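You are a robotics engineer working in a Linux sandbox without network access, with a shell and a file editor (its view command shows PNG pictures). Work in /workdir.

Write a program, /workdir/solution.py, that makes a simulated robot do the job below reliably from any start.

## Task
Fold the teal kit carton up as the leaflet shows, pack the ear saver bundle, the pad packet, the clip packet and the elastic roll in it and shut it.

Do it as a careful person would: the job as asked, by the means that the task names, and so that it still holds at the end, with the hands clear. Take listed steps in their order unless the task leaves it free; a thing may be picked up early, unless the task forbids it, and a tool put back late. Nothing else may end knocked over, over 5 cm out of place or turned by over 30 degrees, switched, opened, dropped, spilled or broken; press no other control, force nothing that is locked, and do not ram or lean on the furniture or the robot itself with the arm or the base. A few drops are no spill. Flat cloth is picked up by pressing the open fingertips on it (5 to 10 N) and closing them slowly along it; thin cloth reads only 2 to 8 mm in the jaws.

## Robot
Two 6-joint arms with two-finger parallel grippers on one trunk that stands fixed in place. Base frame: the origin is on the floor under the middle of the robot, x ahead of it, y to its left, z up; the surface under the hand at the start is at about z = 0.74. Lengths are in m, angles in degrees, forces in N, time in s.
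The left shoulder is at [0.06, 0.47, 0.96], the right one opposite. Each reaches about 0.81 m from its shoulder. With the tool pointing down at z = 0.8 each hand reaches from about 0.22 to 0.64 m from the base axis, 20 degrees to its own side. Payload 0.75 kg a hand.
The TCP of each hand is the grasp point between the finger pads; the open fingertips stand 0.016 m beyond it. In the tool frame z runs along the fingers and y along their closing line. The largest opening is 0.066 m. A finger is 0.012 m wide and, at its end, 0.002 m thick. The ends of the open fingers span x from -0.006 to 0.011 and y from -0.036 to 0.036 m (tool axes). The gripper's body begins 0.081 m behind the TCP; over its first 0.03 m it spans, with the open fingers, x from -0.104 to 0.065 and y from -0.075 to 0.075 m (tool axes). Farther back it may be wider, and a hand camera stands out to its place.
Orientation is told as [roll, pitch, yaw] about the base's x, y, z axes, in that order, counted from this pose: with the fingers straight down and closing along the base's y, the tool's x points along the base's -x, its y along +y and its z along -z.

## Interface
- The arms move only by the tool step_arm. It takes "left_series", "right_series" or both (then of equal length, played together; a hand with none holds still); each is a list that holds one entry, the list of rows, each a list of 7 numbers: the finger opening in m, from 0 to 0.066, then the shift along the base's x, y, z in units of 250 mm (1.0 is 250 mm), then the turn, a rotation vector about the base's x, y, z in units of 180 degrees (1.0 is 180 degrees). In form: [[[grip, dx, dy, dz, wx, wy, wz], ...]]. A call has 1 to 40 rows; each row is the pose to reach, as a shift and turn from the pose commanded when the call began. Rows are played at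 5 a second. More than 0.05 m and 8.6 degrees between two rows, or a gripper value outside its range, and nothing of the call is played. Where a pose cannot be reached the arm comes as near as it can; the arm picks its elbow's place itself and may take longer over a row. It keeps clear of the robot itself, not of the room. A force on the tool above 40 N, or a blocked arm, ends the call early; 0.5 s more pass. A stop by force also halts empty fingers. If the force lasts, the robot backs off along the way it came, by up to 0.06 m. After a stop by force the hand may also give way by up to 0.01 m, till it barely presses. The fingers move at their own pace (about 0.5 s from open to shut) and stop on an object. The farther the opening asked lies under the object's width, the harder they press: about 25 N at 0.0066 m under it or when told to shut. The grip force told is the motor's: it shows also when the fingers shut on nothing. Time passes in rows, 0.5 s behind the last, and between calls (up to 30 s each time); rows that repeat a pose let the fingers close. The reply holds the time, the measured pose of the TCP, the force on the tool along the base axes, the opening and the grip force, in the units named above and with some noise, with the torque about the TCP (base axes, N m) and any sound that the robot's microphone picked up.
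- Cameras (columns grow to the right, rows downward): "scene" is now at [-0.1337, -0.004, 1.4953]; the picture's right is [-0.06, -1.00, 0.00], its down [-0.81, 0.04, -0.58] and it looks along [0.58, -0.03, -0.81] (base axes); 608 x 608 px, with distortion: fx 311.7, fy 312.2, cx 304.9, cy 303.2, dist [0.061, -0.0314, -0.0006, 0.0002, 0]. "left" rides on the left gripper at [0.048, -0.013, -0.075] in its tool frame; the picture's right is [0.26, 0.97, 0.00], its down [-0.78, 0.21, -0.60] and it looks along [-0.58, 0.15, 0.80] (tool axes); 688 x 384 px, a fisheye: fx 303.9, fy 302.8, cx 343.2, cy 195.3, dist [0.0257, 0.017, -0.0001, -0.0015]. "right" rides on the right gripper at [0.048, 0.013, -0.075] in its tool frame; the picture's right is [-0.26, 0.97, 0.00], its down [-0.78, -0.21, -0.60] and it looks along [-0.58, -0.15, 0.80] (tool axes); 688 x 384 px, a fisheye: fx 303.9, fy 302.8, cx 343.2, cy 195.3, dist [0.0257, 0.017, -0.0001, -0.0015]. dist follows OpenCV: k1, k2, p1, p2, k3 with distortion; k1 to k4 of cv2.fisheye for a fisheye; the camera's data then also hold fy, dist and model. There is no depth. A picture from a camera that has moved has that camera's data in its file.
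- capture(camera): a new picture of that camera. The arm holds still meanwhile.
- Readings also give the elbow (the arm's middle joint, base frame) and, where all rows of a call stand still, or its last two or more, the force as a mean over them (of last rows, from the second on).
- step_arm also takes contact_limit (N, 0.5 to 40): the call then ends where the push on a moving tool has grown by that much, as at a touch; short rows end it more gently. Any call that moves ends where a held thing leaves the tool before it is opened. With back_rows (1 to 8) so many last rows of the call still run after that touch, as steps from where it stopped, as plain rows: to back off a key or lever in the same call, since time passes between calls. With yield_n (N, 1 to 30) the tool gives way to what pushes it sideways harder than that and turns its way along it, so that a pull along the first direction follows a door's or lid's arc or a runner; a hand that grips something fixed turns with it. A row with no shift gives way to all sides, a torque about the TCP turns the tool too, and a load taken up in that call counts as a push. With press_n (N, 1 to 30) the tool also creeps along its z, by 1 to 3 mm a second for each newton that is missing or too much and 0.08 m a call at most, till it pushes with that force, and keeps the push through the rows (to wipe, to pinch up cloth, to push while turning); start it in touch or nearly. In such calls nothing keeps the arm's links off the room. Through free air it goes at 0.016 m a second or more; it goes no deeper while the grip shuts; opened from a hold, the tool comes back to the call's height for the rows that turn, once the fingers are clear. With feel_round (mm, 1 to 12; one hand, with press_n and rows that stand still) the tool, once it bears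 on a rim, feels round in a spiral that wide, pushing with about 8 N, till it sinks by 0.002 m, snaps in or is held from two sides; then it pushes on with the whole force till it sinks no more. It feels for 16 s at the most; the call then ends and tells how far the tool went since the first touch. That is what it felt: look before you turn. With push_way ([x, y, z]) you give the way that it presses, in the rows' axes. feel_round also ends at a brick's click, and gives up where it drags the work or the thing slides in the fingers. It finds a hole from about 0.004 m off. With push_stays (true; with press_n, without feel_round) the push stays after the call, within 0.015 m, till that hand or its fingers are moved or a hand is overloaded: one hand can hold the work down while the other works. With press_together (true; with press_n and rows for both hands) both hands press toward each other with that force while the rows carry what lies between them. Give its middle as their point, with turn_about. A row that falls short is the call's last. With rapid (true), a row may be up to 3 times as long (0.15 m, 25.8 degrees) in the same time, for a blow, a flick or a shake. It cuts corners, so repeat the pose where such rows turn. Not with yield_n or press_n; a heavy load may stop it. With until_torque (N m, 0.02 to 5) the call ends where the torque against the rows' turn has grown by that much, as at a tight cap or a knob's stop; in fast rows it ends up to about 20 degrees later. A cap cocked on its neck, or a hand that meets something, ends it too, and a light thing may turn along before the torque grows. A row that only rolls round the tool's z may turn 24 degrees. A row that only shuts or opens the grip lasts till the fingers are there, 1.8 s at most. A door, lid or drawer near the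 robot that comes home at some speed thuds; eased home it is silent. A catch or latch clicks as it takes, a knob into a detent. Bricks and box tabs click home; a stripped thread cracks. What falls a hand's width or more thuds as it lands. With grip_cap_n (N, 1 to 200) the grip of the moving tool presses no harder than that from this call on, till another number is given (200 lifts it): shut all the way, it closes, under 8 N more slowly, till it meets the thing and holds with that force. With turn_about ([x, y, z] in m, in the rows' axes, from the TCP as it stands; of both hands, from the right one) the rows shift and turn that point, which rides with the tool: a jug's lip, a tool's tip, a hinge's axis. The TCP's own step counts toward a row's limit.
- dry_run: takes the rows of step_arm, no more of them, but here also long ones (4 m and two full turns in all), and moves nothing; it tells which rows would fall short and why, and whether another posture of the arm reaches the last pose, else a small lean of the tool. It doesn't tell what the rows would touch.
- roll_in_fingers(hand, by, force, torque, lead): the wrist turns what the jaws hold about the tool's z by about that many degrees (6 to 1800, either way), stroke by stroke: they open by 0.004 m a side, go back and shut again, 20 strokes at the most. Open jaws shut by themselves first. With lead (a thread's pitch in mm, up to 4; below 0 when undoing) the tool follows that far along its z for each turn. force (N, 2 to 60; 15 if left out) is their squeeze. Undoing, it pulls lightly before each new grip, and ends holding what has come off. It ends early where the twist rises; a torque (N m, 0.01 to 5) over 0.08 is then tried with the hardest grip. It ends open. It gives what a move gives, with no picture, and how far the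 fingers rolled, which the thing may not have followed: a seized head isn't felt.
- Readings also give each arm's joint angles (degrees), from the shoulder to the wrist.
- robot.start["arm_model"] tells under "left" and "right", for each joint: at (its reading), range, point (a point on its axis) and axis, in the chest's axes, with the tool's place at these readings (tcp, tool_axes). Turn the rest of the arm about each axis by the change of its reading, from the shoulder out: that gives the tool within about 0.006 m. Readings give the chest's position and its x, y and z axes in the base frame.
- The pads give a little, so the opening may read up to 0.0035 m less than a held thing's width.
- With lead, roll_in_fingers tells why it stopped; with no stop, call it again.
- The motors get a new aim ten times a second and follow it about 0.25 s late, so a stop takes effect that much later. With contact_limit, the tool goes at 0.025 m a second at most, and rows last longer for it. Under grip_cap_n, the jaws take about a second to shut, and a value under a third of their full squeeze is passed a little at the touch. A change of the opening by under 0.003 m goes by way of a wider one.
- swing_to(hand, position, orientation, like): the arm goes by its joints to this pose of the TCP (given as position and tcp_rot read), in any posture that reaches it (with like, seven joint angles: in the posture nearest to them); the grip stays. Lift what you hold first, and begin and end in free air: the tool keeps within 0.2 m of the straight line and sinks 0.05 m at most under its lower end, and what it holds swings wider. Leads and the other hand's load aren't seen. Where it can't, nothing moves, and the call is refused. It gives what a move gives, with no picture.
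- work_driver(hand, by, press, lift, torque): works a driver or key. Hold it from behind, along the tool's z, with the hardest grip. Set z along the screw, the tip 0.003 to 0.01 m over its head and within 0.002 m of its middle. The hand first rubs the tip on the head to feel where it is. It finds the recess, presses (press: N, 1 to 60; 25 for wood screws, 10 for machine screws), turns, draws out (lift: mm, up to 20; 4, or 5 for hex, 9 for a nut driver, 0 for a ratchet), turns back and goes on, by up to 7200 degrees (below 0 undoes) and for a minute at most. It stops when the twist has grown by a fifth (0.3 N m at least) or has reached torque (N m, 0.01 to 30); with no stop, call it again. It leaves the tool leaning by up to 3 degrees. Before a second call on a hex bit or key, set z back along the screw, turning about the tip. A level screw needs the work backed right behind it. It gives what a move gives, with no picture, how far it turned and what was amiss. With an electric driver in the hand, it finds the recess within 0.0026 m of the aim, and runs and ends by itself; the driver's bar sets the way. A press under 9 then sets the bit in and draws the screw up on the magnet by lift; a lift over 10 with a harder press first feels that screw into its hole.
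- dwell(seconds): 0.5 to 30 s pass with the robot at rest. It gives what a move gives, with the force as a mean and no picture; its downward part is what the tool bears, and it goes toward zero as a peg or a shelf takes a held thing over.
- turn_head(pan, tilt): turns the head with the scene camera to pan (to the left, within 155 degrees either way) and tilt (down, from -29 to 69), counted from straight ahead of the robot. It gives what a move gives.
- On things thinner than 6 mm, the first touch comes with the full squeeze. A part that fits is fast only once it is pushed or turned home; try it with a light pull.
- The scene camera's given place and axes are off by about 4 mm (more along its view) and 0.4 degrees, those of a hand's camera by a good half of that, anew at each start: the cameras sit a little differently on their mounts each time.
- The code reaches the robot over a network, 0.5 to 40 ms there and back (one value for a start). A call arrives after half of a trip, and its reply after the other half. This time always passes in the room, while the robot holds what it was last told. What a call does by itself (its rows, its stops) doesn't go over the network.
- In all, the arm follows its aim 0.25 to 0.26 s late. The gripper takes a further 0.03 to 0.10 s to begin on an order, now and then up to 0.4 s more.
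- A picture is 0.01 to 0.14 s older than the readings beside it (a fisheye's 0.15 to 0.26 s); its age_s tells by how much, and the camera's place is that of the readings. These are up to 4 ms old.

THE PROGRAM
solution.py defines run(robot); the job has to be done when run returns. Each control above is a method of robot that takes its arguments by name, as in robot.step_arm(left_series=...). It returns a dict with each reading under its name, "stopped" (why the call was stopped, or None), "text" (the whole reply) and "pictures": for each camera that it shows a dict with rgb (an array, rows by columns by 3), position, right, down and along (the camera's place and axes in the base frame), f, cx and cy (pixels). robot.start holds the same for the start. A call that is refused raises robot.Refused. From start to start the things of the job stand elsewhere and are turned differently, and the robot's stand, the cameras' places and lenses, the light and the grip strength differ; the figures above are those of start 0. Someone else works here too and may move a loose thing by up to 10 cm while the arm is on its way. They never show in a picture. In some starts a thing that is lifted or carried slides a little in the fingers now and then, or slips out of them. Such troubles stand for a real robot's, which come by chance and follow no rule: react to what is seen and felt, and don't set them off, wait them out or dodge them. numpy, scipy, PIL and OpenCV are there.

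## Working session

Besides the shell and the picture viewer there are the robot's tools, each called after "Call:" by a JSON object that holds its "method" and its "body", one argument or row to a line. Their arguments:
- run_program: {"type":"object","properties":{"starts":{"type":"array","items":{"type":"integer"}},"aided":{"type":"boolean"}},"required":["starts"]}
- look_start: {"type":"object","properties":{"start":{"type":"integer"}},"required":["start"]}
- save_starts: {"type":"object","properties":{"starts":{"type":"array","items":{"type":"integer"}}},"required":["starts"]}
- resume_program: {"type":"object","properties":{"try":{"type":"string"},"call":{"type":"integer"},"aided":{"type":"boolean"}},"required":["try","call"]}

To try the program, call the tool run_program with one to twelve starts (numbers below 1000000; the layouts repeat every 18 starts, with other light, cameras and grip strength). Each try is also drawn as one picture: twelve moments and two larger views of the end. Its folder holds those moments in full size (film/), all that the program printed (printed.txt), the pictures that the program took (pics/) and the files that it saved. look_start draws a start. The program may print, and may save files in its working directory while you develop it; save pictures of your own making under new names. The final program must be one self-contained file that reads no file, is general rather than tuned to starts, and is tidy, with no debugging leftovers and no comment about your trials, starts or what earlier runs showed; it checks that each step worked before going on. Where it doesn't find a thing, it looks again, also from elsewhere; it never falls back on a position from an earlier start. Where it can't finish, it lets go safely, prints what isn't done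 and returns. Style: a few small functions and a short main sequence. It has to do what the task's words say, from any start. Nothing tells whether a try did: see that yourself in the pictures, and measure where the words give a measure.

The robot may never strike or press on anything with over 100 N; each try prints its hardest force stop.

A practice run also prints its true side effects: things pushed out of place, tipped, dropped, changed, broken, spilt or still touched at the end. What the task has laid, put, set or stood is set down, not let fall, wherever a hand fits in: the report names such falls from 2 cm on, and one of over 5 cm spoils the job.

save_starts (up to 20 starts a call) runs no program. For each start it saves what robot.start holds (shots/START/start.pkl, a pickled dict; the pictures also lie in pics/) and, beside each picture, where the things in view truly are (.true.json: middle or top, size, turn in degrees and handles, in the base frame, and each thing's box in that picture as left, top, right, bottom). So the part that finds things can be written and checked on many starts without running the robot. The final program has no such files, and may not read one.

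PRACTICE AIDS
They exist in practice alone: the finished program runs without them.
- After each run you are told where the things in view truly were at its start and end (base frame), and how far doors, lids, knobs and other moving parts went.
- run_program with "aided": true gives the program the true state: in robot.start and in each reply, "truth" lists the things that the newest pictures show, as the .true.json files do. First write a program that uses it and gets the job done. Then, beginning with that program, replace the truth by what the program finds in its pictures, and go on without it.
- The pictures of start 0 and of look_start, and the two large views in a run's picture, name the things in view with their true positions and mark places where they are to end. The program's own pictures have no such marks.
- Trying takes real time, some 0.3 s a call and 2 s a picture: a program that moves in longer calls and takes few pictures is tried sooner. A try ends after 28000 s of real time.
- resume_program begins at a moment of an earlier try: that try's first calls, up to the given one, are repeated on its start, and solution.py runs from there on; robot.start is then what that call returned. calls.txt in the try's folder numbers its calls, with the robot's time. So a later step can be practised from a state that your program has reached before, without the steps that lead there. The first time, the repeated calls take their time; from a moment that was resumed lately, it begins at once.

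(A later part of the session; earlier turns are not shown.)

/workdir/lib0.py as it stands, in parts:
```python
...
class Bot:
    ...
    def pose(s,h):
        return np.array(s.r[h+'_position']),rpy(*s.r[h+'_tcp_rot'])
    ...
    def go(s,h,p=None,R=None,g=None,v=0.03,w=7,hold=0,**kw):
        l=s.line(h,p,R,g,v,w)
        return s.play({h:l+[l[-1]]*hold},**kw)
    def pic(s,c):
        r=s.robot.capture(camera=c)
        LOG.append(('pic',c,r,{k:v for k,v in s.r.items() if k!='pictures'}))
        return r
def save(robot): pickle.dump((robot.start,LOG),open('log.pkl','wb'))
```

Call:
{"method": "run_program", "body": {
  "starts": [7],
  "aided": true
}}

```text
start 7: the program ran to its end; ended at 59 s after 63 calls; force stops 0; side effects: none; picture: runs/005_start7/film.png
truly, at the start (base frame, m): teal kit carton middle [0.392, -0.112, 0.741], turned 157.0 degrees; ear saver bundle middle [0.268, 0.258, 0.75], turned 41.0 degrees; teal kit carton inside top [0.392, -0.113, 0.743], turned 157.0 degrees; pad packet middle [0.545, 0.148, 0.751], turned -6.0 degrees; clip packet middle [0.456, 0.219, 0.751], turned -101.0 degrees; elastic roll middle [0.308, 0.144, 0.75], turned 180.0 degrees; teal kit carton right side middle [0.279, -0.064, 0.741], turned to 0.0 degrees (shut 90.0, open 0.0); teal kit carton right front ear middle [0.329, 0.054, 0.741], turned to -0.0 degrees (shut 90.0, open 0.0); shield visor middle [0.499, 0.49, 0.82], turned -93.0 degrees; wide pad middle [0.245, 0.38, 0.749], turned -85.0 degrees; teal kit carton front wall middle [0.442, 0.006, 0.741], turned to -0.0 degrees (shut 90.0, open 0.0); chin guard middle [0.391, 0.49, 0.747], turned -88.0 degrees; teal kit carton right back ear middle [0.229, -0.182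, 0.741], turned to 0.0 degrees (shut 90.0, open 0.0); teal kit carton wall top middle [0.454, 0.034, 0.741], turned to -0.0 degrees (shut 90.0, open 0.0); wide pad middle [0.245, 0.45, 0.749], turned -88.0 degrees; teal kit carton inner wall middle [0.465, 0.061, 0.741], turned to 0.0 degrees (shut 90.0, open 0.0)
truly, at the end (base frame, m): teal kit carton middle [0.392, -0.112, 0.741], turned 157.0 degrees; ear saver bundle middle [0.268, 0.258, 0.75], turned 41.0 degrees; teal kit carton inside top [0.392, -0.113, 0.743], turned 157.0 degrees; pad packet middle [0.545, 0.148, 0.751], turned -6.0 degrees; clip packet middle [0.456, 0.219, 0.751], turned -101.0 degrees; elastic roll middle [0.308, 0.144, 0.75], turned 180.0 degrees; teal kit carton right side middle [0.279, -0.064, 0.741], turned to 0.0 degrees (shut 90.0, open 0.0); teal kit carton back wall middle [0.343, -0.23, 0.741], turned to -0.0 degrees (shut 90.0, open 0.0); teal kit carton right back ear middle [0.229, -0.182, 0.741], turned to 0.0 degrees (shut 90.0, open 0.0); teal kit carton front wall middle [0.442, 0.006, 0.741], turned to -0.0 degrees (shut 90.0, open 0.0); teal kit carton right front ear middle [0.329, 0.054, 0.741], turned to -0.0 degrees (shut 90.0, open 0.0); teal kit carton left side middle [0.506, -0.16, 0.741], turned to 0.0 degrees (shut 90.0, open 0.0); teal kit carton wall top middle [0.454, 0.034, 0.741], turned to -0.0 degrees (shut 90.0, open 0.0); teal kit carton left back ear middle [0.456, -0.277, 0.741], turned to 0.0 degrees (shut 90.0, open 0.0); teal kit carton inner wall middle [0.465, 0.061, 0.741], turned to 0.0 degrees (shut 90.0, open 0.0); teal kit carton left front ear middle [0.555, -0.042, 0.741], turned to -0.0 degrees (shut 90.0, open 0.0)
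truly, parts that move: teal kit carton right side turns from 90 (shut) to 0 (open) degrees: 0 at the start, 0 to 0 on the way, 0 at the end; teal kit carton right front ear turns from 90 (shut) to 0 (open) degrees: -0 at the start, -0 to -0 on the way, -0 at the end; teal kit carton front wall turns from 90 (shut) to 0 (open) degrees: -0 at the start, -0 to -0 on the way, -0 at the end; teal kit carton right back ear turns from 90 (shut) to 0 (open) degrees: 0 at the start, 0 to 0 on the way, 0 at the end; teal kit carton wall top turns from 90 (shut) to 0 (open) degrees: -0 at the start, -0 to -0 on the way, -0 at the end; teal kit carton inner wall turns from 90 (shut) to 0 (open) degrees: 0 at the start, 0 to 0 on the way, 0 at the end; teal kit carton back wall turns from 90 (shut) to 0 (open) degrees: -0 at the start, -0 to -0 on the way, -0 at the end; teal kit carton left side turns from 90 (shut) to 0 (open) degrees: 0 at the start, 0 to 0 on the way, 0 at the end
0.12   0.855] [-3.8 -3.5 -3. ] [-0.2  0.5  0. ] [5.9, 6.7, -2.3] [49.3, 28.3, 0.0, 90.4, 0.4, 61.8, 49.1]
31.6 right [ 0.36  -0.12   0.854] [-3.5 -3.2 -2. ] [-0.1  0.5  0. ] [4.3, 5.6, -1.5] [49.3, 28.3, 0.0, 90.4, 0.4, 61.7, 49.1]
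32.3 right [ 0.36  -0.12   0.852] [-2.9 -2.6  0.1] [ 0.1  0.3 -0. ] [3.3, 4.9, -0.7] [49.3, 28.3, 0.0, 90.4, 0.4, 61.5, 49.1]
33.1 right [ 0.36 -0.12  0.85] [-2.2 -1.8  2.1] [ 0.3  0.1 -0. ] [4.3, 6.2, 1.5] [49.3, 28.3, 0.0, 90.4, 0.4, 61.2, 49.1]
clock: 33.1
left_position: [0.3874, 0.2871, 0.9987]
left_tcp_rot: [0.4, 0.6, 0.0]
left_contact_force: [-0.4, 0.5, 0.0]
left_moment: [-0.01, 0.01, 0.03]
left_width: 0.066
left_grip_force: 0.0
left_joint angles: [29.2, 4.5, 0.0, 96.3, 0.0, 80.0, 29.1]
left_elbow: [0.1319, 0.4302, 1.2539]
right_position: [0.3578, -0.1218, 0.8521]
right_tcp_rot: [0.3, 0.1, 0.0]
right_contact_force: [4.3, 6.2, 1.5]
right_moment: [-0.26, 0.17, 0.05]
right_width: 0.066
right_grip_force: 0.0
right_joint angles: [49.3, 28.3, 0.0, 90.4, 0.4, 61.2, 49.1]
right_elbow: [0.187, -0.322, 1.1959]
right joints allow a turn about the tool's z of: [120.0, -220.0]
chest position: [-0.0002, -0.0002, 0.96]
chest axes: [[1.0, 0.0, 0.0], [0.0, 1.0, 0.0], [0.0, 0.0, 1.0]]
head pan, tilt: [-5.6, 61.5]
37.5 right [ 0.35 -0.12  0.88] [-2.1 -4.8 -9.4] [-0.6  0.9  0. ] [5.1, 5.6, -5.9] [50.0, 25.9, 0.0, 90.6, 0.4, 64.6, 49.8]
39.5 right [ 0.35 -0.12  0.88] [-4.6 -4.8 -6.1] [-0.6  2.  -0.3] [-4.7, -4.0, -5.8] [49.9, 25.8, 0.0, 90.1, 1.3, 65.9, 4.6]
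41.5 right [ 0.35 -0.12  0.88] [-4.1 -3.9 -1.8] [-0.7  2.3 -0.4] [-7.3, -8.1, -4.2] [49.8, 25.8, 0.0, 89.2, 1.4, 67.2, -40.4]
43.5 right [ 0.35 -0.12  0.88] [-2.2 -4.1  3.5] [-1.5  2.1 -0.7] [-3.4, -5.5, 0.4] [49.9, 25.8, 0.0, 88.1, 0.7, 68.6, -84.7]
45.4 right [ 0.35 -0.12  0.88] [-1.3 -2.5  4.8] [-1.8  1.2 -0.8] [1.4, 1.9, 3.5] [50.4, 25.8, 0.0, 87.7, -0.3, 68.6, -128.8]
51.2 right [ 0.35 -0.12  0.88] [-2. -4. -7.] [-0.3  0.9  0.1] [12.8, 13.7, -2.4] [50.0, 25.7, 0.0, 90.3, 0.5, 64.8, 49.7]
53.2 right [ 0.35 -0.12  0.88] [-4.4 -4.2 -4.8] [-0.5  1.9 -0.2] [-4.7, -4.4, -4.8] [50.0, 25.7, 0.0, 90.0, 1.2, 66.0, 4.6]
55.1 right [ 0.35 -0.12  0.88] [-3.9 -3.7 -0.5] [-0.6  2.3 -0.4] [-7.3, -8.1, -2.5] [49.8, 25.6, 0.0, 89.1, 1.5, 67.3, -40.4]
57.1 right [ 0.35 -0.12  0.88] [-2.3 -4.2  3.8] [-1.3  2.1 -0.6] [-9.7, -11.4, -1.6] [49.9, 25.7, 0.0, 88.2, 0.9, 68.5, -85.0]
59.1 right [ 0.35 -0.12  0.88] [-1.6 -3.3  4.9] [-2.   1.4 -0.6] [-7.5, -10.0, -0.8] [50.3, 25.8, 0.0, 87.7, -0.2, 68.9, -129.1]
```

```bash
cd /workdir; head -42 runs/005_start7/printed.txt; ls runs/005_start7; cat > mont.py <<'E'
import cv2,numpy as np,glob,sys
def mont(files,out='pics/a.png',cols=2,gain=1.0,scale=1.0,gamma=0.7):
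    ims=[]
    for f in files:
        im=cv2.imread(f)
        if im.shape[0]==384: im=im[::-1,::-1].copy()
        im=(np.clip(im/255.*gain,0,1)**gamma*255).astype('uint8')
        if scale!=1: im=cv2.resize(im,None,fx=scale,fy=scale,interpolation=cv2.INTER_AREA if scale<1 else cv2.INTER_CUBIC)
        cv2.putText(im,f.split('/')[-1][:-4],(5,15),0,0.5,(0,0,255),1)
        ims.append(im)
    H=max(i.shape[0] for i in ims); W=max(i.shape[1] for i in ims)
    ims=[cv2.copyMakeBorder(i,0,H-i.shape[0],0,W-i.shape[1],0) for i in ims]
    while len(ims)%cols: ims.append(ims[0]*0)
    cv2.imwrite(out,np.vstack([np.hstack(ims[i:i+cols]) for i in range(0,len(ims),cols)]))
E
python3 -c "
from mont import *
f=sorted(glob.glob('runs/005_start7/pics/*_left.png'))[1:]+sorted(glob.glob('runs/005_start7/pics/*_right.png'))[1:]
mont([f[i] for i in (0,2,4,5,6,7,9,10)],gamma=0.5)"
```

```text
2.0 right [ 0.36 -0.12  0.85] [-2.1  0.7  9.8] [ 0.8 -0.5 -0.1] [2.0, 2.9, 5.3] [49.6, 27.4, 0.0, 90.2, 0.2, 61.4, 49.5]
3.5 right [ 0.36 -0.12  0.85] [-2.5 -0.   8.1] [ 0.9 -0.5  0.1] [1.5, 3.6, 5.8] [49.5, 27.5, 0.0, 90.5, 0.3, 61.1, 49.3]
5.0 right [ 0.36 -0.12  0.85] [-2.6 -0.3  7.7] [ 0.8 -0.4  0.1] [1.0, 1.7, 4.3] [49.5, 27.5, 0.0, 90.6, 0.3, 61.1, 49.3]
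6.6 right [ 0.36 -0.12  0.85] [-2.5 -0.7  7.5] [ 0.8 -0.4  0. ] [0.9, 1.6, 3.2] [49.5, 27.5, 0.0, 90.6, 0.3, 61.1, 49.3]
7.3 right [ 0.361 -0.12   0.85 ] [-3.1 -1.2  7.3] [ 0.8 -0.4  0.1] [-3.5, -2.6, 2.1] [49.4, 27.5, 0.0, 90.6, 0.3, 61.1, 49.1]
8.0 right [ 0.362 -0.12   0.85 ] [-3.6 -2.   6.2] [ 0.7 -0.3  0.1] [-9.3, -9.9, 0.9] [49.3, 27.7, 0.0, 90.6, 0.3, 61.1, 49.0]
8.8 right [ 0.363 -0.12   0.85 ] [-4.  -2.1  6.1] [ 0.7 -0.3  0.1] [-8.3, -9.1, 1.0] [49.2, 27.7, 0.0, 90.6, 0.3, 61.1, 48.9]
9.5 right [ 0.364 -0.12   0.85 ] [-4.7 -2.3  5.5] [ 0.6 -0.2  0.1] [-10.5, -12.0, -0.2] [49.2, 27.8, 0.0, 90.5, 0.3, 61.1, 48.9]
10.2 right [ 0.366 -0.12   0.85 ] [-3.6 -2.7  5.2] [ 0.6 -0.2  0. ] [-12.0, -11.9, -0.1] [48.8, 28.1, 0.0, 90.0, 0.3, 61.3, 48.6]
11.0 right [ 0.368 -0.12   0.85 ] [-4.1 -3.1  5.8] [ 0.6 -0.2  0. ] [-11.6, -12.2, 0.8] [48.7, 28.2, 0.0, 89.8, 0.3, 61.4, 48.5]
11.7 right [ 0.367 -0.12   0.85 ] [-3.  -3.   5.8] [ 0.6 -0.2  0. ] [-8.0, -8.2, 1.2] [48.7, 28.2, 0.0, 89.8, 0.3, 61.4, 48.5]
12.4 right [ 0.366 -0.12   0.85 ] [-1.9 -3.   5.8] [ 0.6 -0.2  0. ] [-5.4, -5.9, 2.0] [48.7, 28.2, 0.0, 89.7, 0.3, 61.4, 48.5]
13.2 right [ 0.365 -0.12   0.85 ] [-0.9 -2.9  5.8] [ 0.6 -0.2  0. ] [-2.2, -2.6, 3.1] [48.7, 28.2, 0.0, 89.7, 0.3, 61.4, 48.5]
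13.9 right [ 0.364 -0.12   0.85 ] [ 0.  -2.9  5.7] [ 0.6 -0.2  0. ] [0.9, 0.9, 3.8] [48.7, 28.2, 0.0, 89.7, 0.3, 61.4, 48.5]
14.7 right [ 0.362 -0.12   0.85 ] [ 0.4 -2.3  5. ] [ 0.6 -0.2  0. ] [5.7, 6.2, 3.0] [48.9, 28.2, 0.0, 89.9, 0.3, 61.4, 48.7]
15.4 right [ 0.36 -0.12  0.85] [-0.3 -3.2  2.4] [ 0.3  0.1 -0. ] [6.3, 7.2, 2.0] [49.0, 28.2, 0.0, 90.4, 0.3, 61.2, 48.8]
16.1 right [ 0.36  -0.119  0.85 ] [-1.2 -3.5  2.4] [ 0.3  0.1 -0. ] [3.8, 2.2, 0.9] [49.2, 28.2, 0.0, 90.5, 0.3, 61.1, 48.9]
16.9 right [ 0.36  -0.118  0.85 ] [-1.7 -4.1  2.4] [0.3 0.1 0.1] [-3.2, -5.4, 0.0] [49.2, 28.2, 0.0, 90.5, 0.3, 61.1, 49.0]
17.6 right [ 0.36  -0.117  0.85 ] [-1.9 -5.1  2.3] [0.3 0.1 0.1] [-3.6, -4.5, -0.1] [49.3, 28.2, 0.0, 90.5, 0.3, 61.1, 49.0]
18.3 right [ 0.36  -0.116  0.85 ] [-2.8 -5.   2.3] [0.3 0.1 0.1] [-7.6, -8.6, -2.3] [49.5, 28.2, 0.0, 90.4, 0.3, 61.2, 49.2]
19.1 right [ 0.36  -0.114  0.85 ] [-2.2 -5.4  4.4] [ 0.5 -0.1  0.1] [-9.5, -12.9, -0.3] [49.6, 28.3, 0.0, 90.0, 0.3, 61.3, 49.3]
19.8 right [ 0.36  -0.112  0.85 ] [-2.6 -5.   5.6] [ 0.6 -0.2  0. ] [-10.1, -12.8, -1.1] [49.8, 28.3, 0.0, 89.6, 0.3, 61.5, 49.5]
20.6 right [ 0.36  -0.113  0.85 ] [-2.4 -3.7  5.6] [ 0.6 -0.2  0. ] [-8.6, -10.3, -0.3] [49.8, 28.4, 0.0, 89.5, 0.3, 61.5, 49.5]
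21.3 right [ 0.36  -0.114  0.85 ] [-2.4 -2.7  5.6] [ 0.6 -0.2  0. ] [-3.3, -4.9, 1.7] [49.8, 28.4, 0.0, 89.5, 0.3, 61.5, 49.5]
22.0 right [ 0.36  -0.115  0.85 ] [-2.4 -1.7  5.6] [ 0.6 -0.2  0. ] [-1.8, -1.9, 2.0] [49.8, 28.4, 0.0, 89.5, 0.3, 61.5, 49.5]
22.8 right [ 0.36  -0.116  0.85 ] [-2.4 -0.8  5.4] [ 0.6 -0.2  0. ] [2.8, 5.1, 2.9] [49.8, 28.4, 0.0, 89.5, 0.3, 61.5, 49.5]
23.5 right [ 0.36  -0.118  0.85 ] [-1.7 -0.7  4.2] [ 0.5 -0.1  0.1] [4.8, 7.4, 2.9] [49.5, 28.4, 0.0, 89.8, 0.3, 61.4, 49.3]
24.2 right [ 0.36 -0.12  0.85] [-2.7 -0.7  1.9] [0.3 0.1 0.1] [5.9, 7.9, 1.5] [49.4, 28.4, 0.0, 90.3, 0.3, 61.2, 49.2]
25.0 right [ 0.36  -0.12   0.851] [-2.4 -1.1  0.7] [0.3 0.1 0.1] [7.0, 7.0, -0.1] [49.4, 28.4, 0.0, 90.3, 0.3, 61.2, 49.1]
25.7 right [ 0.36  -0.12   0.852] [-2.5 -1.2 -0.3] [ 0.3  0.1 -0. ] [4.5, 6.1, -0.3] [49.4, 28.4, 0.0, 90.4, 0.3, 61.2, 49.1]
26.4 right [ 0.36  -0.12   0.853] [-2.3 -1.6 -1.4] [ 0.2  0.1 -0. ] [3.6, 4.8, -1.8] [49.4, 28.4, 0.0, 90.4, 0.3, 61.2, 49.1]
27.2 right [ 0.36  -0.12   0.854] [-2.6 -2.  -2.4] [ 0.1  0.2 -0. ] [4.1, 5.1, -2.0] [49.4, 28.4, 0.0, 90.4, 0.3, 61.3, 49.1]
27.9 right [ 0.36  -0.12   0.856] [-3.3 -2.6 -4.4] [-0.1  0.4  0. ] [3.3, 4.3, -3.0] [49.4, 28.4, 0.0, 90.4, 0.4, 61.6, 49.1]
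28.6 right [ 0.36  -0.12   0.858] [-3.9 -3.5 -6.3] [-0.3  0.6  0. ] [3.4, 4.1, -3.9] [49.4, 28.4, 0.0, 90.4, 0.4, 61.8, 49.1]
29.4 right [ 0.36  -0.12   0.857] [-3.9 -3.6 -5.2] [-0.2  0.6  0. ] [2.7, 3.7, -3.8] [49.3, 28.3, 0.0, 90.4, 0.4, 61.9, 49.1]
30.1 right [ 0.36  -0.12   0.856] [-3.9 -3.6 -4.1] [-0.2  0.6  0. ] [4.5, 6.9, -2.5] [49.3, 28.3, 0.0, 90.4, 0.4, 61.9, 49.1]
30.9 right [ 0.36  -0.12   0.855] [-3.8 -3.5 -3. ] [-0.2  0.5  0. ] [5.9, 6.7, -2.3] [49.3, 28.3, 0.0, 90.4, 0.4, 61.8, 49.1]
31.6 right [ 0.36  -0.12   0.854] [-3.5 -3.2 -2. ] [-0.1  0.5  0. ] [4.3, 5.6, -1.5] [49.3, 28.3, 0.0, 90.4, 0.4, 61.7, 49.1]
32.3 right [ 0.36  -0.12   0.852] [-2.9 -2.6  0.1] [ 0.1  0.3 -0. ] [3.3, 4.9, -0.7] [49.3, 28.3, 0.0, 90.4, 0.4, 61.5, 49.1]
33.1 right [ 0.36 -0.12  0.85] [-2.2 -1.8  2.1] [ 0.3  0.1 -0. ] [4.3, 6.2, 1.5] [49.3, 28.3, 0.0, 90.4, 0.4, 61.2, 49.1]
clock: 33.1
left_position: [0.3874, 0.2871, 0.9987]
calls.txt
film
film.png
log.pkl
pics
printed.txt
solution.py
```

View /workdir/pics/a.png

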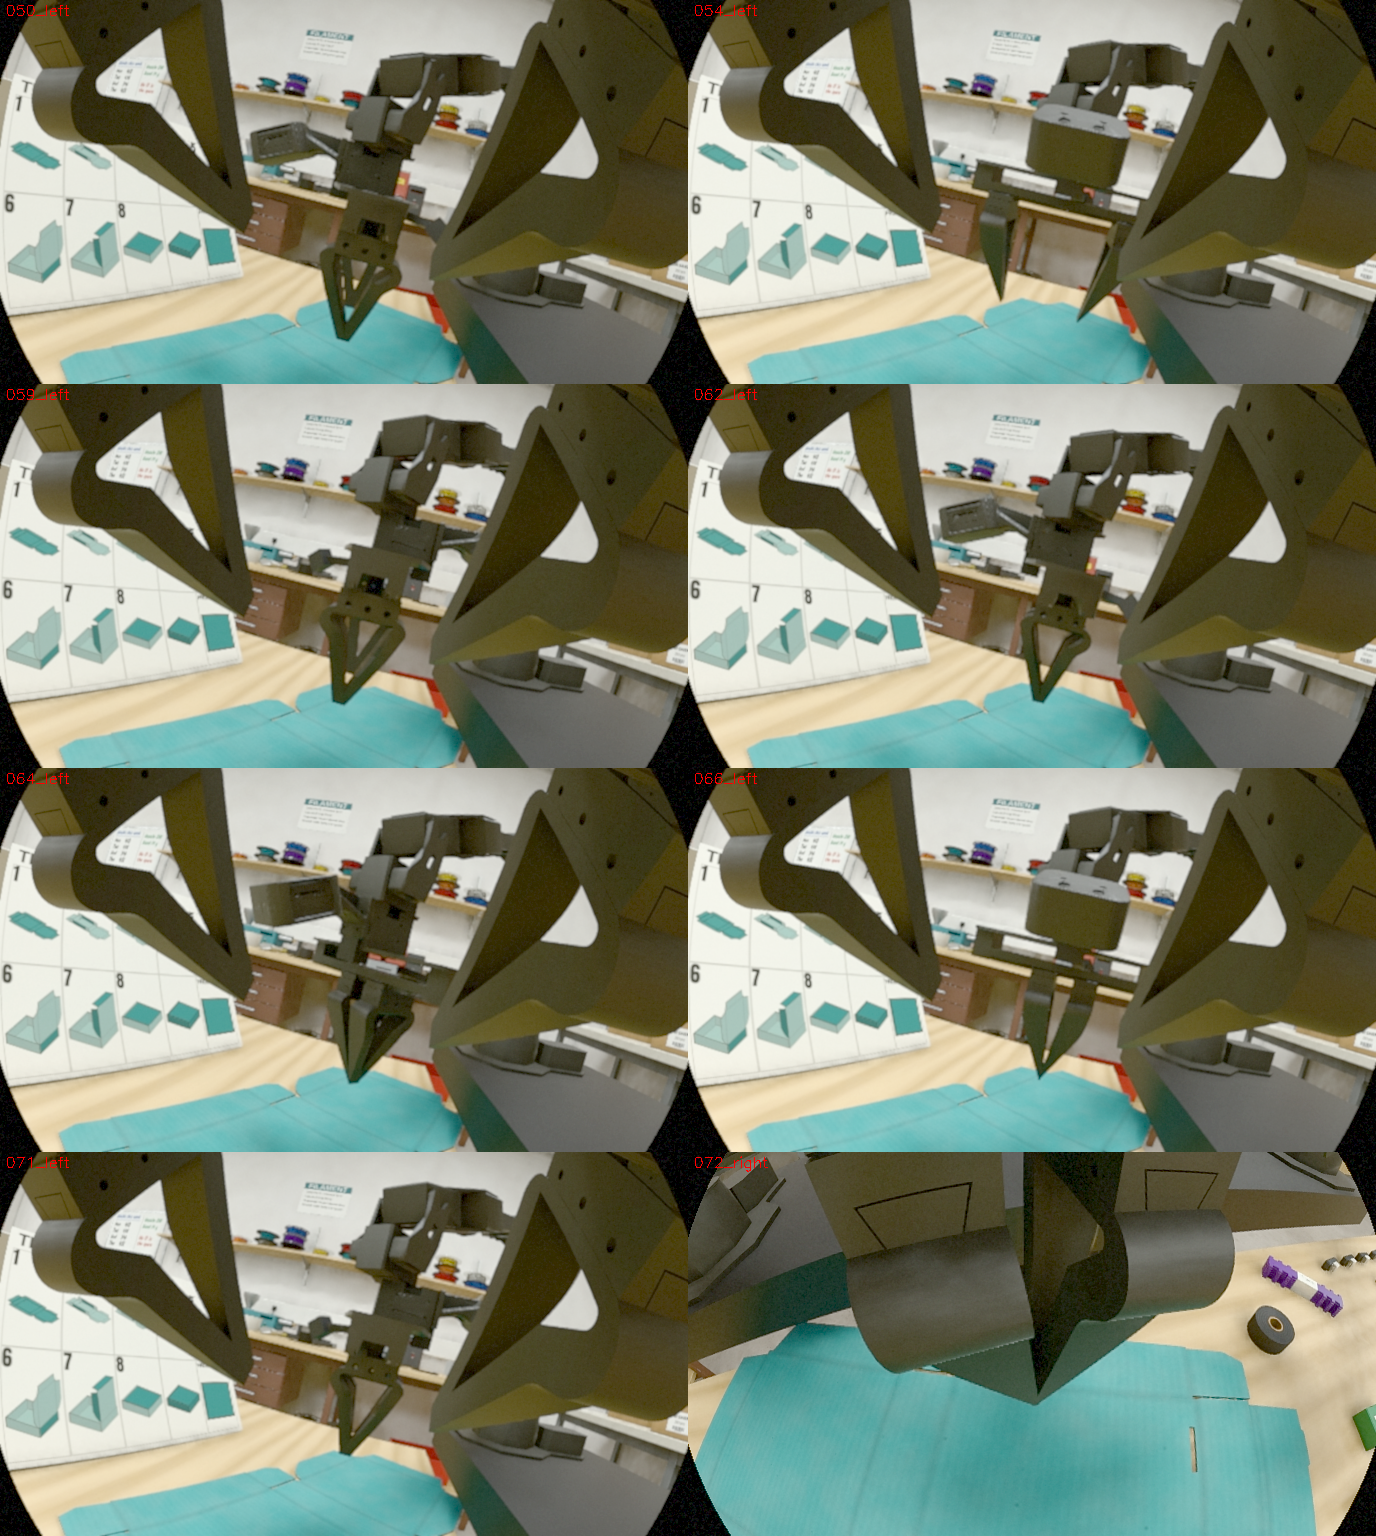

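```bash
cd /workdir; cat >> lib0.py <<'E'
def unit(v): v=np.array(v,float); return v/np.linalg.norm(v)
def frame(z,y):
    z=unit(z); y=np.array(y,float); y=unit(y-z*(y@z)); return np.stack([np.cross(y,z),y,z],1)
UP=np.array([0,0,1.])
def truth(r): return {t['name'].replace('teal kit carton','').strip():t for t in r.get('truth',[])}
def carton(r):
    t=truth(r)['']; y=np.radians(t['yaw'])
    return np.array([*t['centre'][:2],0.74]),np.array([[np.cos(y),-np.sin(y),0],[np.sin(y),np.cos(y),0],[0,0,1]])
def angs(r):
    T=truth(r)
    return ' '.join(''.join(w[0] for w in n.split())+'=%g'%t['now'] for n,t in T.items() if abs(t.get('now',0))>0.5)+(' C=%s %s t%s'%(T['']['centre'],T['']['yaw'],T['']['tilt']) if '' in T else '')
E
cat > e2.py <<'E'
def run(robot):
    b=Bot(robot)
    o,C=carton(robot.start)
    W=lambda *p:o+C@np.array(p)
    def rep(h,tip):
        p,R=b.pose(h); pc,Rc=b.cmd[h]
        print(b.r['clock'],h[0],np.round(C.T@(pc+Rc@tip-o)*1000,1),np.round(C.T@(p+R@tip-o)*1000,1),b.r[h+'_contact_force'],angs(b.r),b.r.get('sound',''))
    tl=np.array([0,0,0.016])
    Rl=frame([0.1,-0.45,-1],[1,0.2,0])
    if Rl[1,0]<0: Rl=Rl*[-1,-1,1]
    b.go('left',W(0.02,-0.07,0.05)-Rl@tl,Rl,g=0.0); rep('left',tl)
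    for z in (0.02,0.01,0,-0.01,-0.02):
        b.go('left',W(0.02,-0.07,z)-Rl@tl,v=0.005); rep('left',tl)
    t=np.radians(20)
    Rr=C@frame([np.sin(t),0,-np.cos(t)],[1,0,0])
    tr=np.array([0,-0.033,0.016])
    b.go('right',W(-0.165,0.06,0.05)-Rr@tr,Rr); rep('right',tr)
    for z in (0.02,0.01,0.005,0,-0.005,-0.01):
        b.go('right',W(-0.165,0.06,z)-Rr@tr,v=0.005); rep('right',tr)
    b.pic('right'); b.pic('scene')
    for x in (-0.16,-0.155,-0.15,-0.145,-0.14):
        b.go('right',W(x,0.06,-0.006)-Rr@tr,v=0.005); rep('right',tr)
    b.pic('right')
    for a in range(0,100,10):
        c,s=np.cos(np.radians(a)),np.sin(np.radians(a))
        b.go('right',W(-0.0965-0.043*c,0.06,0.043*s)-Rr@tr,v=0.003); rep('right',tr)
        if a in (30,60,90): b.pic('right')
    b.go('right',W(-0.13,0.06,0.09)-Rr@tr,v=0.01); rep('right',tr)
    for i in range(4):
        b.go('right',hold=10); rep('right',tr)
    b.pic('right'); b.pic('scene')
    save(robot)
E
cat lib0.py e2.py > solution.py
```

```text
(no output)
```

Call:
{"method": "run_program", "body": {
  "starts": [10],
  "aided": true
}}

```text
start 10: the program ran to its end; ended at 48 s after 41 calls; force stops 0; side effects: kit box is still touched; picture: runs/006_start10/film.png
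truly, at the start (base frame, m): teal kit carton middle [0.315, -0.141, 0.741], turned -176.0 degrees; ear saver bundle middle [0.256, 0.166, 0.75], turned 128.0 degrees; teal kit carton inside top [0.315, -0.142, 0.743], turned -176.0 degrees; pad packet middle [0.483, 0.163, 0.751], turned 15.0 degrees; clip packet middle [0.577, 0.136, 0.751], turned -96.0 degrees; elastic roll middle [0.552, 0.015, 0.75], turned -52.0 degrees; teal kit carton left side middle [0.438, -0.133, 0.741], turned to 0.0 degrees (shut 90.0, open 0.0); teal kit carton front wall middle [0.307, -0.013, 0.741], turned to -0.0 degrees (shut 90.0, open 0.0); teal kit carton wall top middle [0.305, 0.017, 0.741], turned to -0.0 degrees (shut 90.0, open 0.0); teal kit carton right side middle [0.192, -0.148, 0.741], turned to 0.0 degrees (shut 90.0, open 0.0); teal kit carton left front ear middle [0.43, -0.006, 0.741], turned to -0.0 degrees (shut 90.0, open 0.0); teal kit carton back wall middle [0.323, -0.269, 0.741], turned to -0.0 degrees (shut 90.0, open 0.0); teal kit carton inner wall middle [0.303, 0.047, 0.741], turned to 0.0 degrees (shut 90.0, open 0.0); teal kit carton left back ear middle [0.446, -0.26, 0.741], turned to 0.0 degrees (shut 90.0, open 0.0); teal kit carton right front ear middle [0.184, -0.021, 0.741], turned to -0.0 degrees (shut 90.0, open 0.0); wide pad middle [0.245, 0.38, 0.749], turned -85.0 degrees
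truly, at the end (base frame, m): teal kit carton middle [0.309, -0.156, 0.741], turned 179.0 degrees; ear saver bundle middle [0.256, 0.166, 0.75], turned 128.0 degrees; teal kit carton inside top [0.309, -0.158, 0.743], turned 179.0 degrees; pad packet middle [0.483, 0.163, 0.751], turned 15.0 degrees; clip packet middle [0.577, 0.136, 0.751], turned -96.0 degrees; elastic roll middle [0.552, 0.015, 0.75], turned -52.0 degrees; teal kit carton front wall middle [0.312, -0.028, 0.742], turned to 0.0 degrees (shut 90.0, open 0.0); teal kit carton wall top middle [0.313, 0.002, 0.742], turned to -0.0 degrees (shut 90.0, open 0.0); teal kit carton inner wall middle [0.313, 0.031, 0.742], turned to -0.0 degrees (shut 90.0, open 0.0); teal kit carton right front ear middle [0.189, -0.026, 0.742], turned to 0.0 degrees (shut 90.0, open 0.0); teal kit carton left side middle [0.432, -0.159, 0.741], turned to 0.0 degrees (shut 90.0, open 0.0); teal kit carton right side middle [0.186, -0.154, 0.742], turned to 0.0 degrees (shut 90.0, open 0.0); teal kit carton left back ear middle [0.429, -0.286, 0.742], turned to 0.0 degrees (shut 90.0, open 0.0); teal kit carton left front ear middle [0.435, -0.031, 0.742], turned to 0.0 degrees (shut 90.0, open 0.0); teal kit carton back wall middle [0.306, -0.285, 0.741], turned to 0.0 degrees (shut 90.0, open 0.0); teal kit carton right back ear middle [0.183, -0.281, 0.742], turned to 0.0 degrees (shut 90.0, open 0.0)
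truly, parts that move: teal kit carton left side turns from 90 (shut) to 0 (open) degrees: 0 at the start, 0 to 1.5 on the way, 0 at the end; teal kit carton front wall turns from 90 (shut) to 0 (open) degrees: -0 at the start, -0 to -0 on the way, 0 at the end; teal kit carton wall top turns from 90 (shut) to 0 (open) degrees: -0 at the start, -0 to -0 on the way, -0 at the end; teal kit carton right side turns from 90 (shut) to 0 (open) degrees: 0 at the start, 0 to 0 on the way, 0 at the end; teal kit carton left front ear turns from 90 (shut) to 0 (open) degrees: -0 at the start, -0 to -0 on the way, 0 at the end; teal kit carton back wall turns from 90 (shut) to 0 (open) degrees: -0 at the start, -0 to -0 on the way, 0 at the end; teal kit carton inner wall turns from 90 (shut) to 0 (open) degrees: 0 at the start, 0 to 0 on the way, -0 at the end; teal kit carton left back ear turns from 90 (shut) to 0 (open) degrees: 0 at the start, 0 to 0 on the way, 0 at the end
11.6] [-1.2, -0.4, 5.3]  C=[0.319, -0.151, 0.741] -176.0 t0 
17.7 r [-165.   60.    0.] [-162.7   60.3    6.3] [3.0, 1.9, 5.7]  C=[0.319, -0.151, 0.741] -176.0 t0 
18.7 r [-165.   60.   -5.] [-161.7   60.9    0.4] [-8.8, -5.6, 6.4]  C=[0.319, -0.151, 0.741] -176.0 t0 
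19.6 r [-165.   60.  -10.] [-162.2   60.9    0.2] [-8.5, -4.7, 12.1]  C=[0.319, -0.151, 0.741] -176.0 t0 
20.5 r [-160.   60.   -6.] [-161.8   61.     0.3] [22.4, 11.3, 6.3]  C=[0.319, -0.151, 0.741] -176.0 t0 
21.5 r [-155.   60.   -6.] [-160.6   61.5    0.4] [26.5, 12.9, 4.9]  C=[0.319, -0.151, 0.741] -176.0 t0 
22.4 r [-150.   60.   -6.] [-156.6   62.6    0.3] [26.2, 12.6, 3.6]  C=[0.319, -0.151, 0.741] -176.0 t0 
23.1 r [-145.   60.   -6.] [-152.1   64.     0.3] [26.1, 11.4, 4.5]  C=[0.319, -0.152, 0.741] -177.0 t0 
24.0 r [-140.   60.   -6.] [-149.7   66.1    0.3] [27.8, 10.2, 4.1]  C=[0.317, -0.152, 0.741] -177.0 t0 
25.1 r [-139.5   60.     0. ] [-147.2   67.9    0.3] [21.0, 6.0, -0.5]  C=[0.316, -0.153, 0.741] -178.0 t0 
26.3 r [-138.8   60.     7.5] [-142.9   71.3    0.7] [21.0, 4.9, -6.9]  C=[0.313, -0.154, 0.741] -179.0 t0 
27.4 r [-136.9   60.    14.7] [-137.8   69.9    3.6] [20.4, 9.5, -8.2] ls=1.5 C=[0.309, -0.156, 0.742] 179.0 t0 
28.5 r [-133.7   60.    21.5] [-126.9   64.3    7.1] [17.5, 10.1, -8.0]  C=[0.309, -0.156, 0.741] 179.0 t0 
29.6 r [-129.4   60.    27.6] [-123.1   63.9   13.8] [17.8, 9.9, -8.0]  C=[0.309, -0.156, 0.741] 179.0 t0 
30.8 r [-124.1   60.    32.9] [-117.8   64.    19.2] [18.6, 10.8, -6.5]  C=[0.309, -0.156, 0.741] 179.0 t0 
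31.9 r [-118.    60.    37.2] [-111.7   65.    24.9] [18.5, 11.7, -7.1]  C=[0.309, -0.156, 0.741] 179.0 t0 
33.0 r [-111.2   60.    40.4] [-105.5   65.3   28.2] [17.9, 10.6, -6.5]  C=[0.309, -0.156, 0.741] 179.0 t0 
34.1 r [-104.    60.    42.3] [-98.1  64.8  31.2] [17.2, 10.9, -6.7]  C=[0.309, -0.156, 0.741] 179.0 t0 
35.2 r [-96.5  60.   43. ] [-90.4  65.1  30.9] [17.4, 10.8, -5.9]  C=[0.309, -0.156, 0.741] 179.0 t0 
37.0 r [-130.   60.   90.] [-122.9   60.8   83.8] [-9.8, -5.7, -3.6]  C=[0.309, -0.156, 0.741] 179.0 t0 
39.7 r [-130.   60.   90.] [-124.    60.5   85. ] [-7.5, -4.0, -2.7]  C=[0.309, -0.156, 0.741] 179.0 t0 
42.4 r [-130.   60.   90.] [-124.6   60.4   85.6] [-5.2, -2.7, -3.4]  C=[0.309, -0.156, 0.741] 179.0 t0 
45.1 r [-130.   60.   90.] [-124.8   60.5   86. ] [-3.3, -1.2, -1.9]  C=[0.309, -0.156, 0.741] 179.0 t0 
47.9 r [-130.   60.   90.] [-125.1   60.6   86.3] [-2.1, -1.8, -4.0]  C=[0.309, -0.156, 0.741] 179.0 t0
```

```bash
cd /workdir; head -12 runs/006_start10/printed.txt; python3 -c "
from mont import *
f=sorted(glob.glob('runs/006_start10/pics/*.png'))[3:]
mont([f[i] for i in (0,2,3,1)],gamma=0.7)"
```

```text
3.2 l [ 20. -70.  50.] [ 20.1 -77.9  48.1] [-6.3, 13.5, 4.1]  C=[0.315, -0.141, 0.741] -176.0 t0 
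5.1 l [ 20. -70.  20.] [ 19.9 -75.2  20.5] [-3.8, 8.7, 5.2]  C=[0.315, -0.141, 0.741] -176.0 t0 
6.2 l [ 20. -70.  10.] [ 19.7 -73.9  11.9] [0.0, 1.5, 5.4]  C=[0.315, -0.141, 0.741] -176.0 t0 
7.3 l [ 20. -70.   0.] [ 19.8 -73.    6.3] [-2.7, 4.9, 9.9]  C=[0.315, -0.142, 0.741] -176.0 t0 
8.4 l [ 20. -70. -10.] [ 18.5 -69.8   6.3] [-7.0, 14.3, 18.3]  C=[0.317, -0.145, 0.741] -176.0 t0 
9.6 l [ 20. -70. -20.] [ 17.  -65.    6.3] [-8.0, 17.1, 23.9]  C=[0.319, -0.149, 0.741] -176.0 t0 
12.9 r [-165.   60.   50.] [-159.5   60.8   52.8] [-20.8, -11.4, 1.3]  C=[0.319, -0.15, 0.741] -176.0 t0 
14.8 r [-165.   60.   20.] [-162.    60.4   25.6] [-2.2, -0.5, 5.3]  C=[0.319, -0.15, 0.741] -176.0 t0 
15.9 r [-165.   60.   10.] [-162.7   60.1   17.4] [2.1, 0.9, 4.9]  C=[0.319, -0.151, 0.741] -176.0 t0 
16.8 r [-165.   60.    5.] [-162.1   60.4   11.6] [-1.2, -0.4, 5.3]  C=[0.319, -0.151, 0.741] -176.0 t0 
17.7 r [-165.   60.    0.] [-162.7   60.3    6.3] [3.0, 1.9, 5.7]  C=[0.319, -0.151, 0.741] -176.0 t0 
18.7 r [-165.   60.   -5.] [-161.7   60.9    0.4] [-8.8, -5.6, 6.4]  C=[0.319, -0.151, 0.741] -176.0 t0 
```

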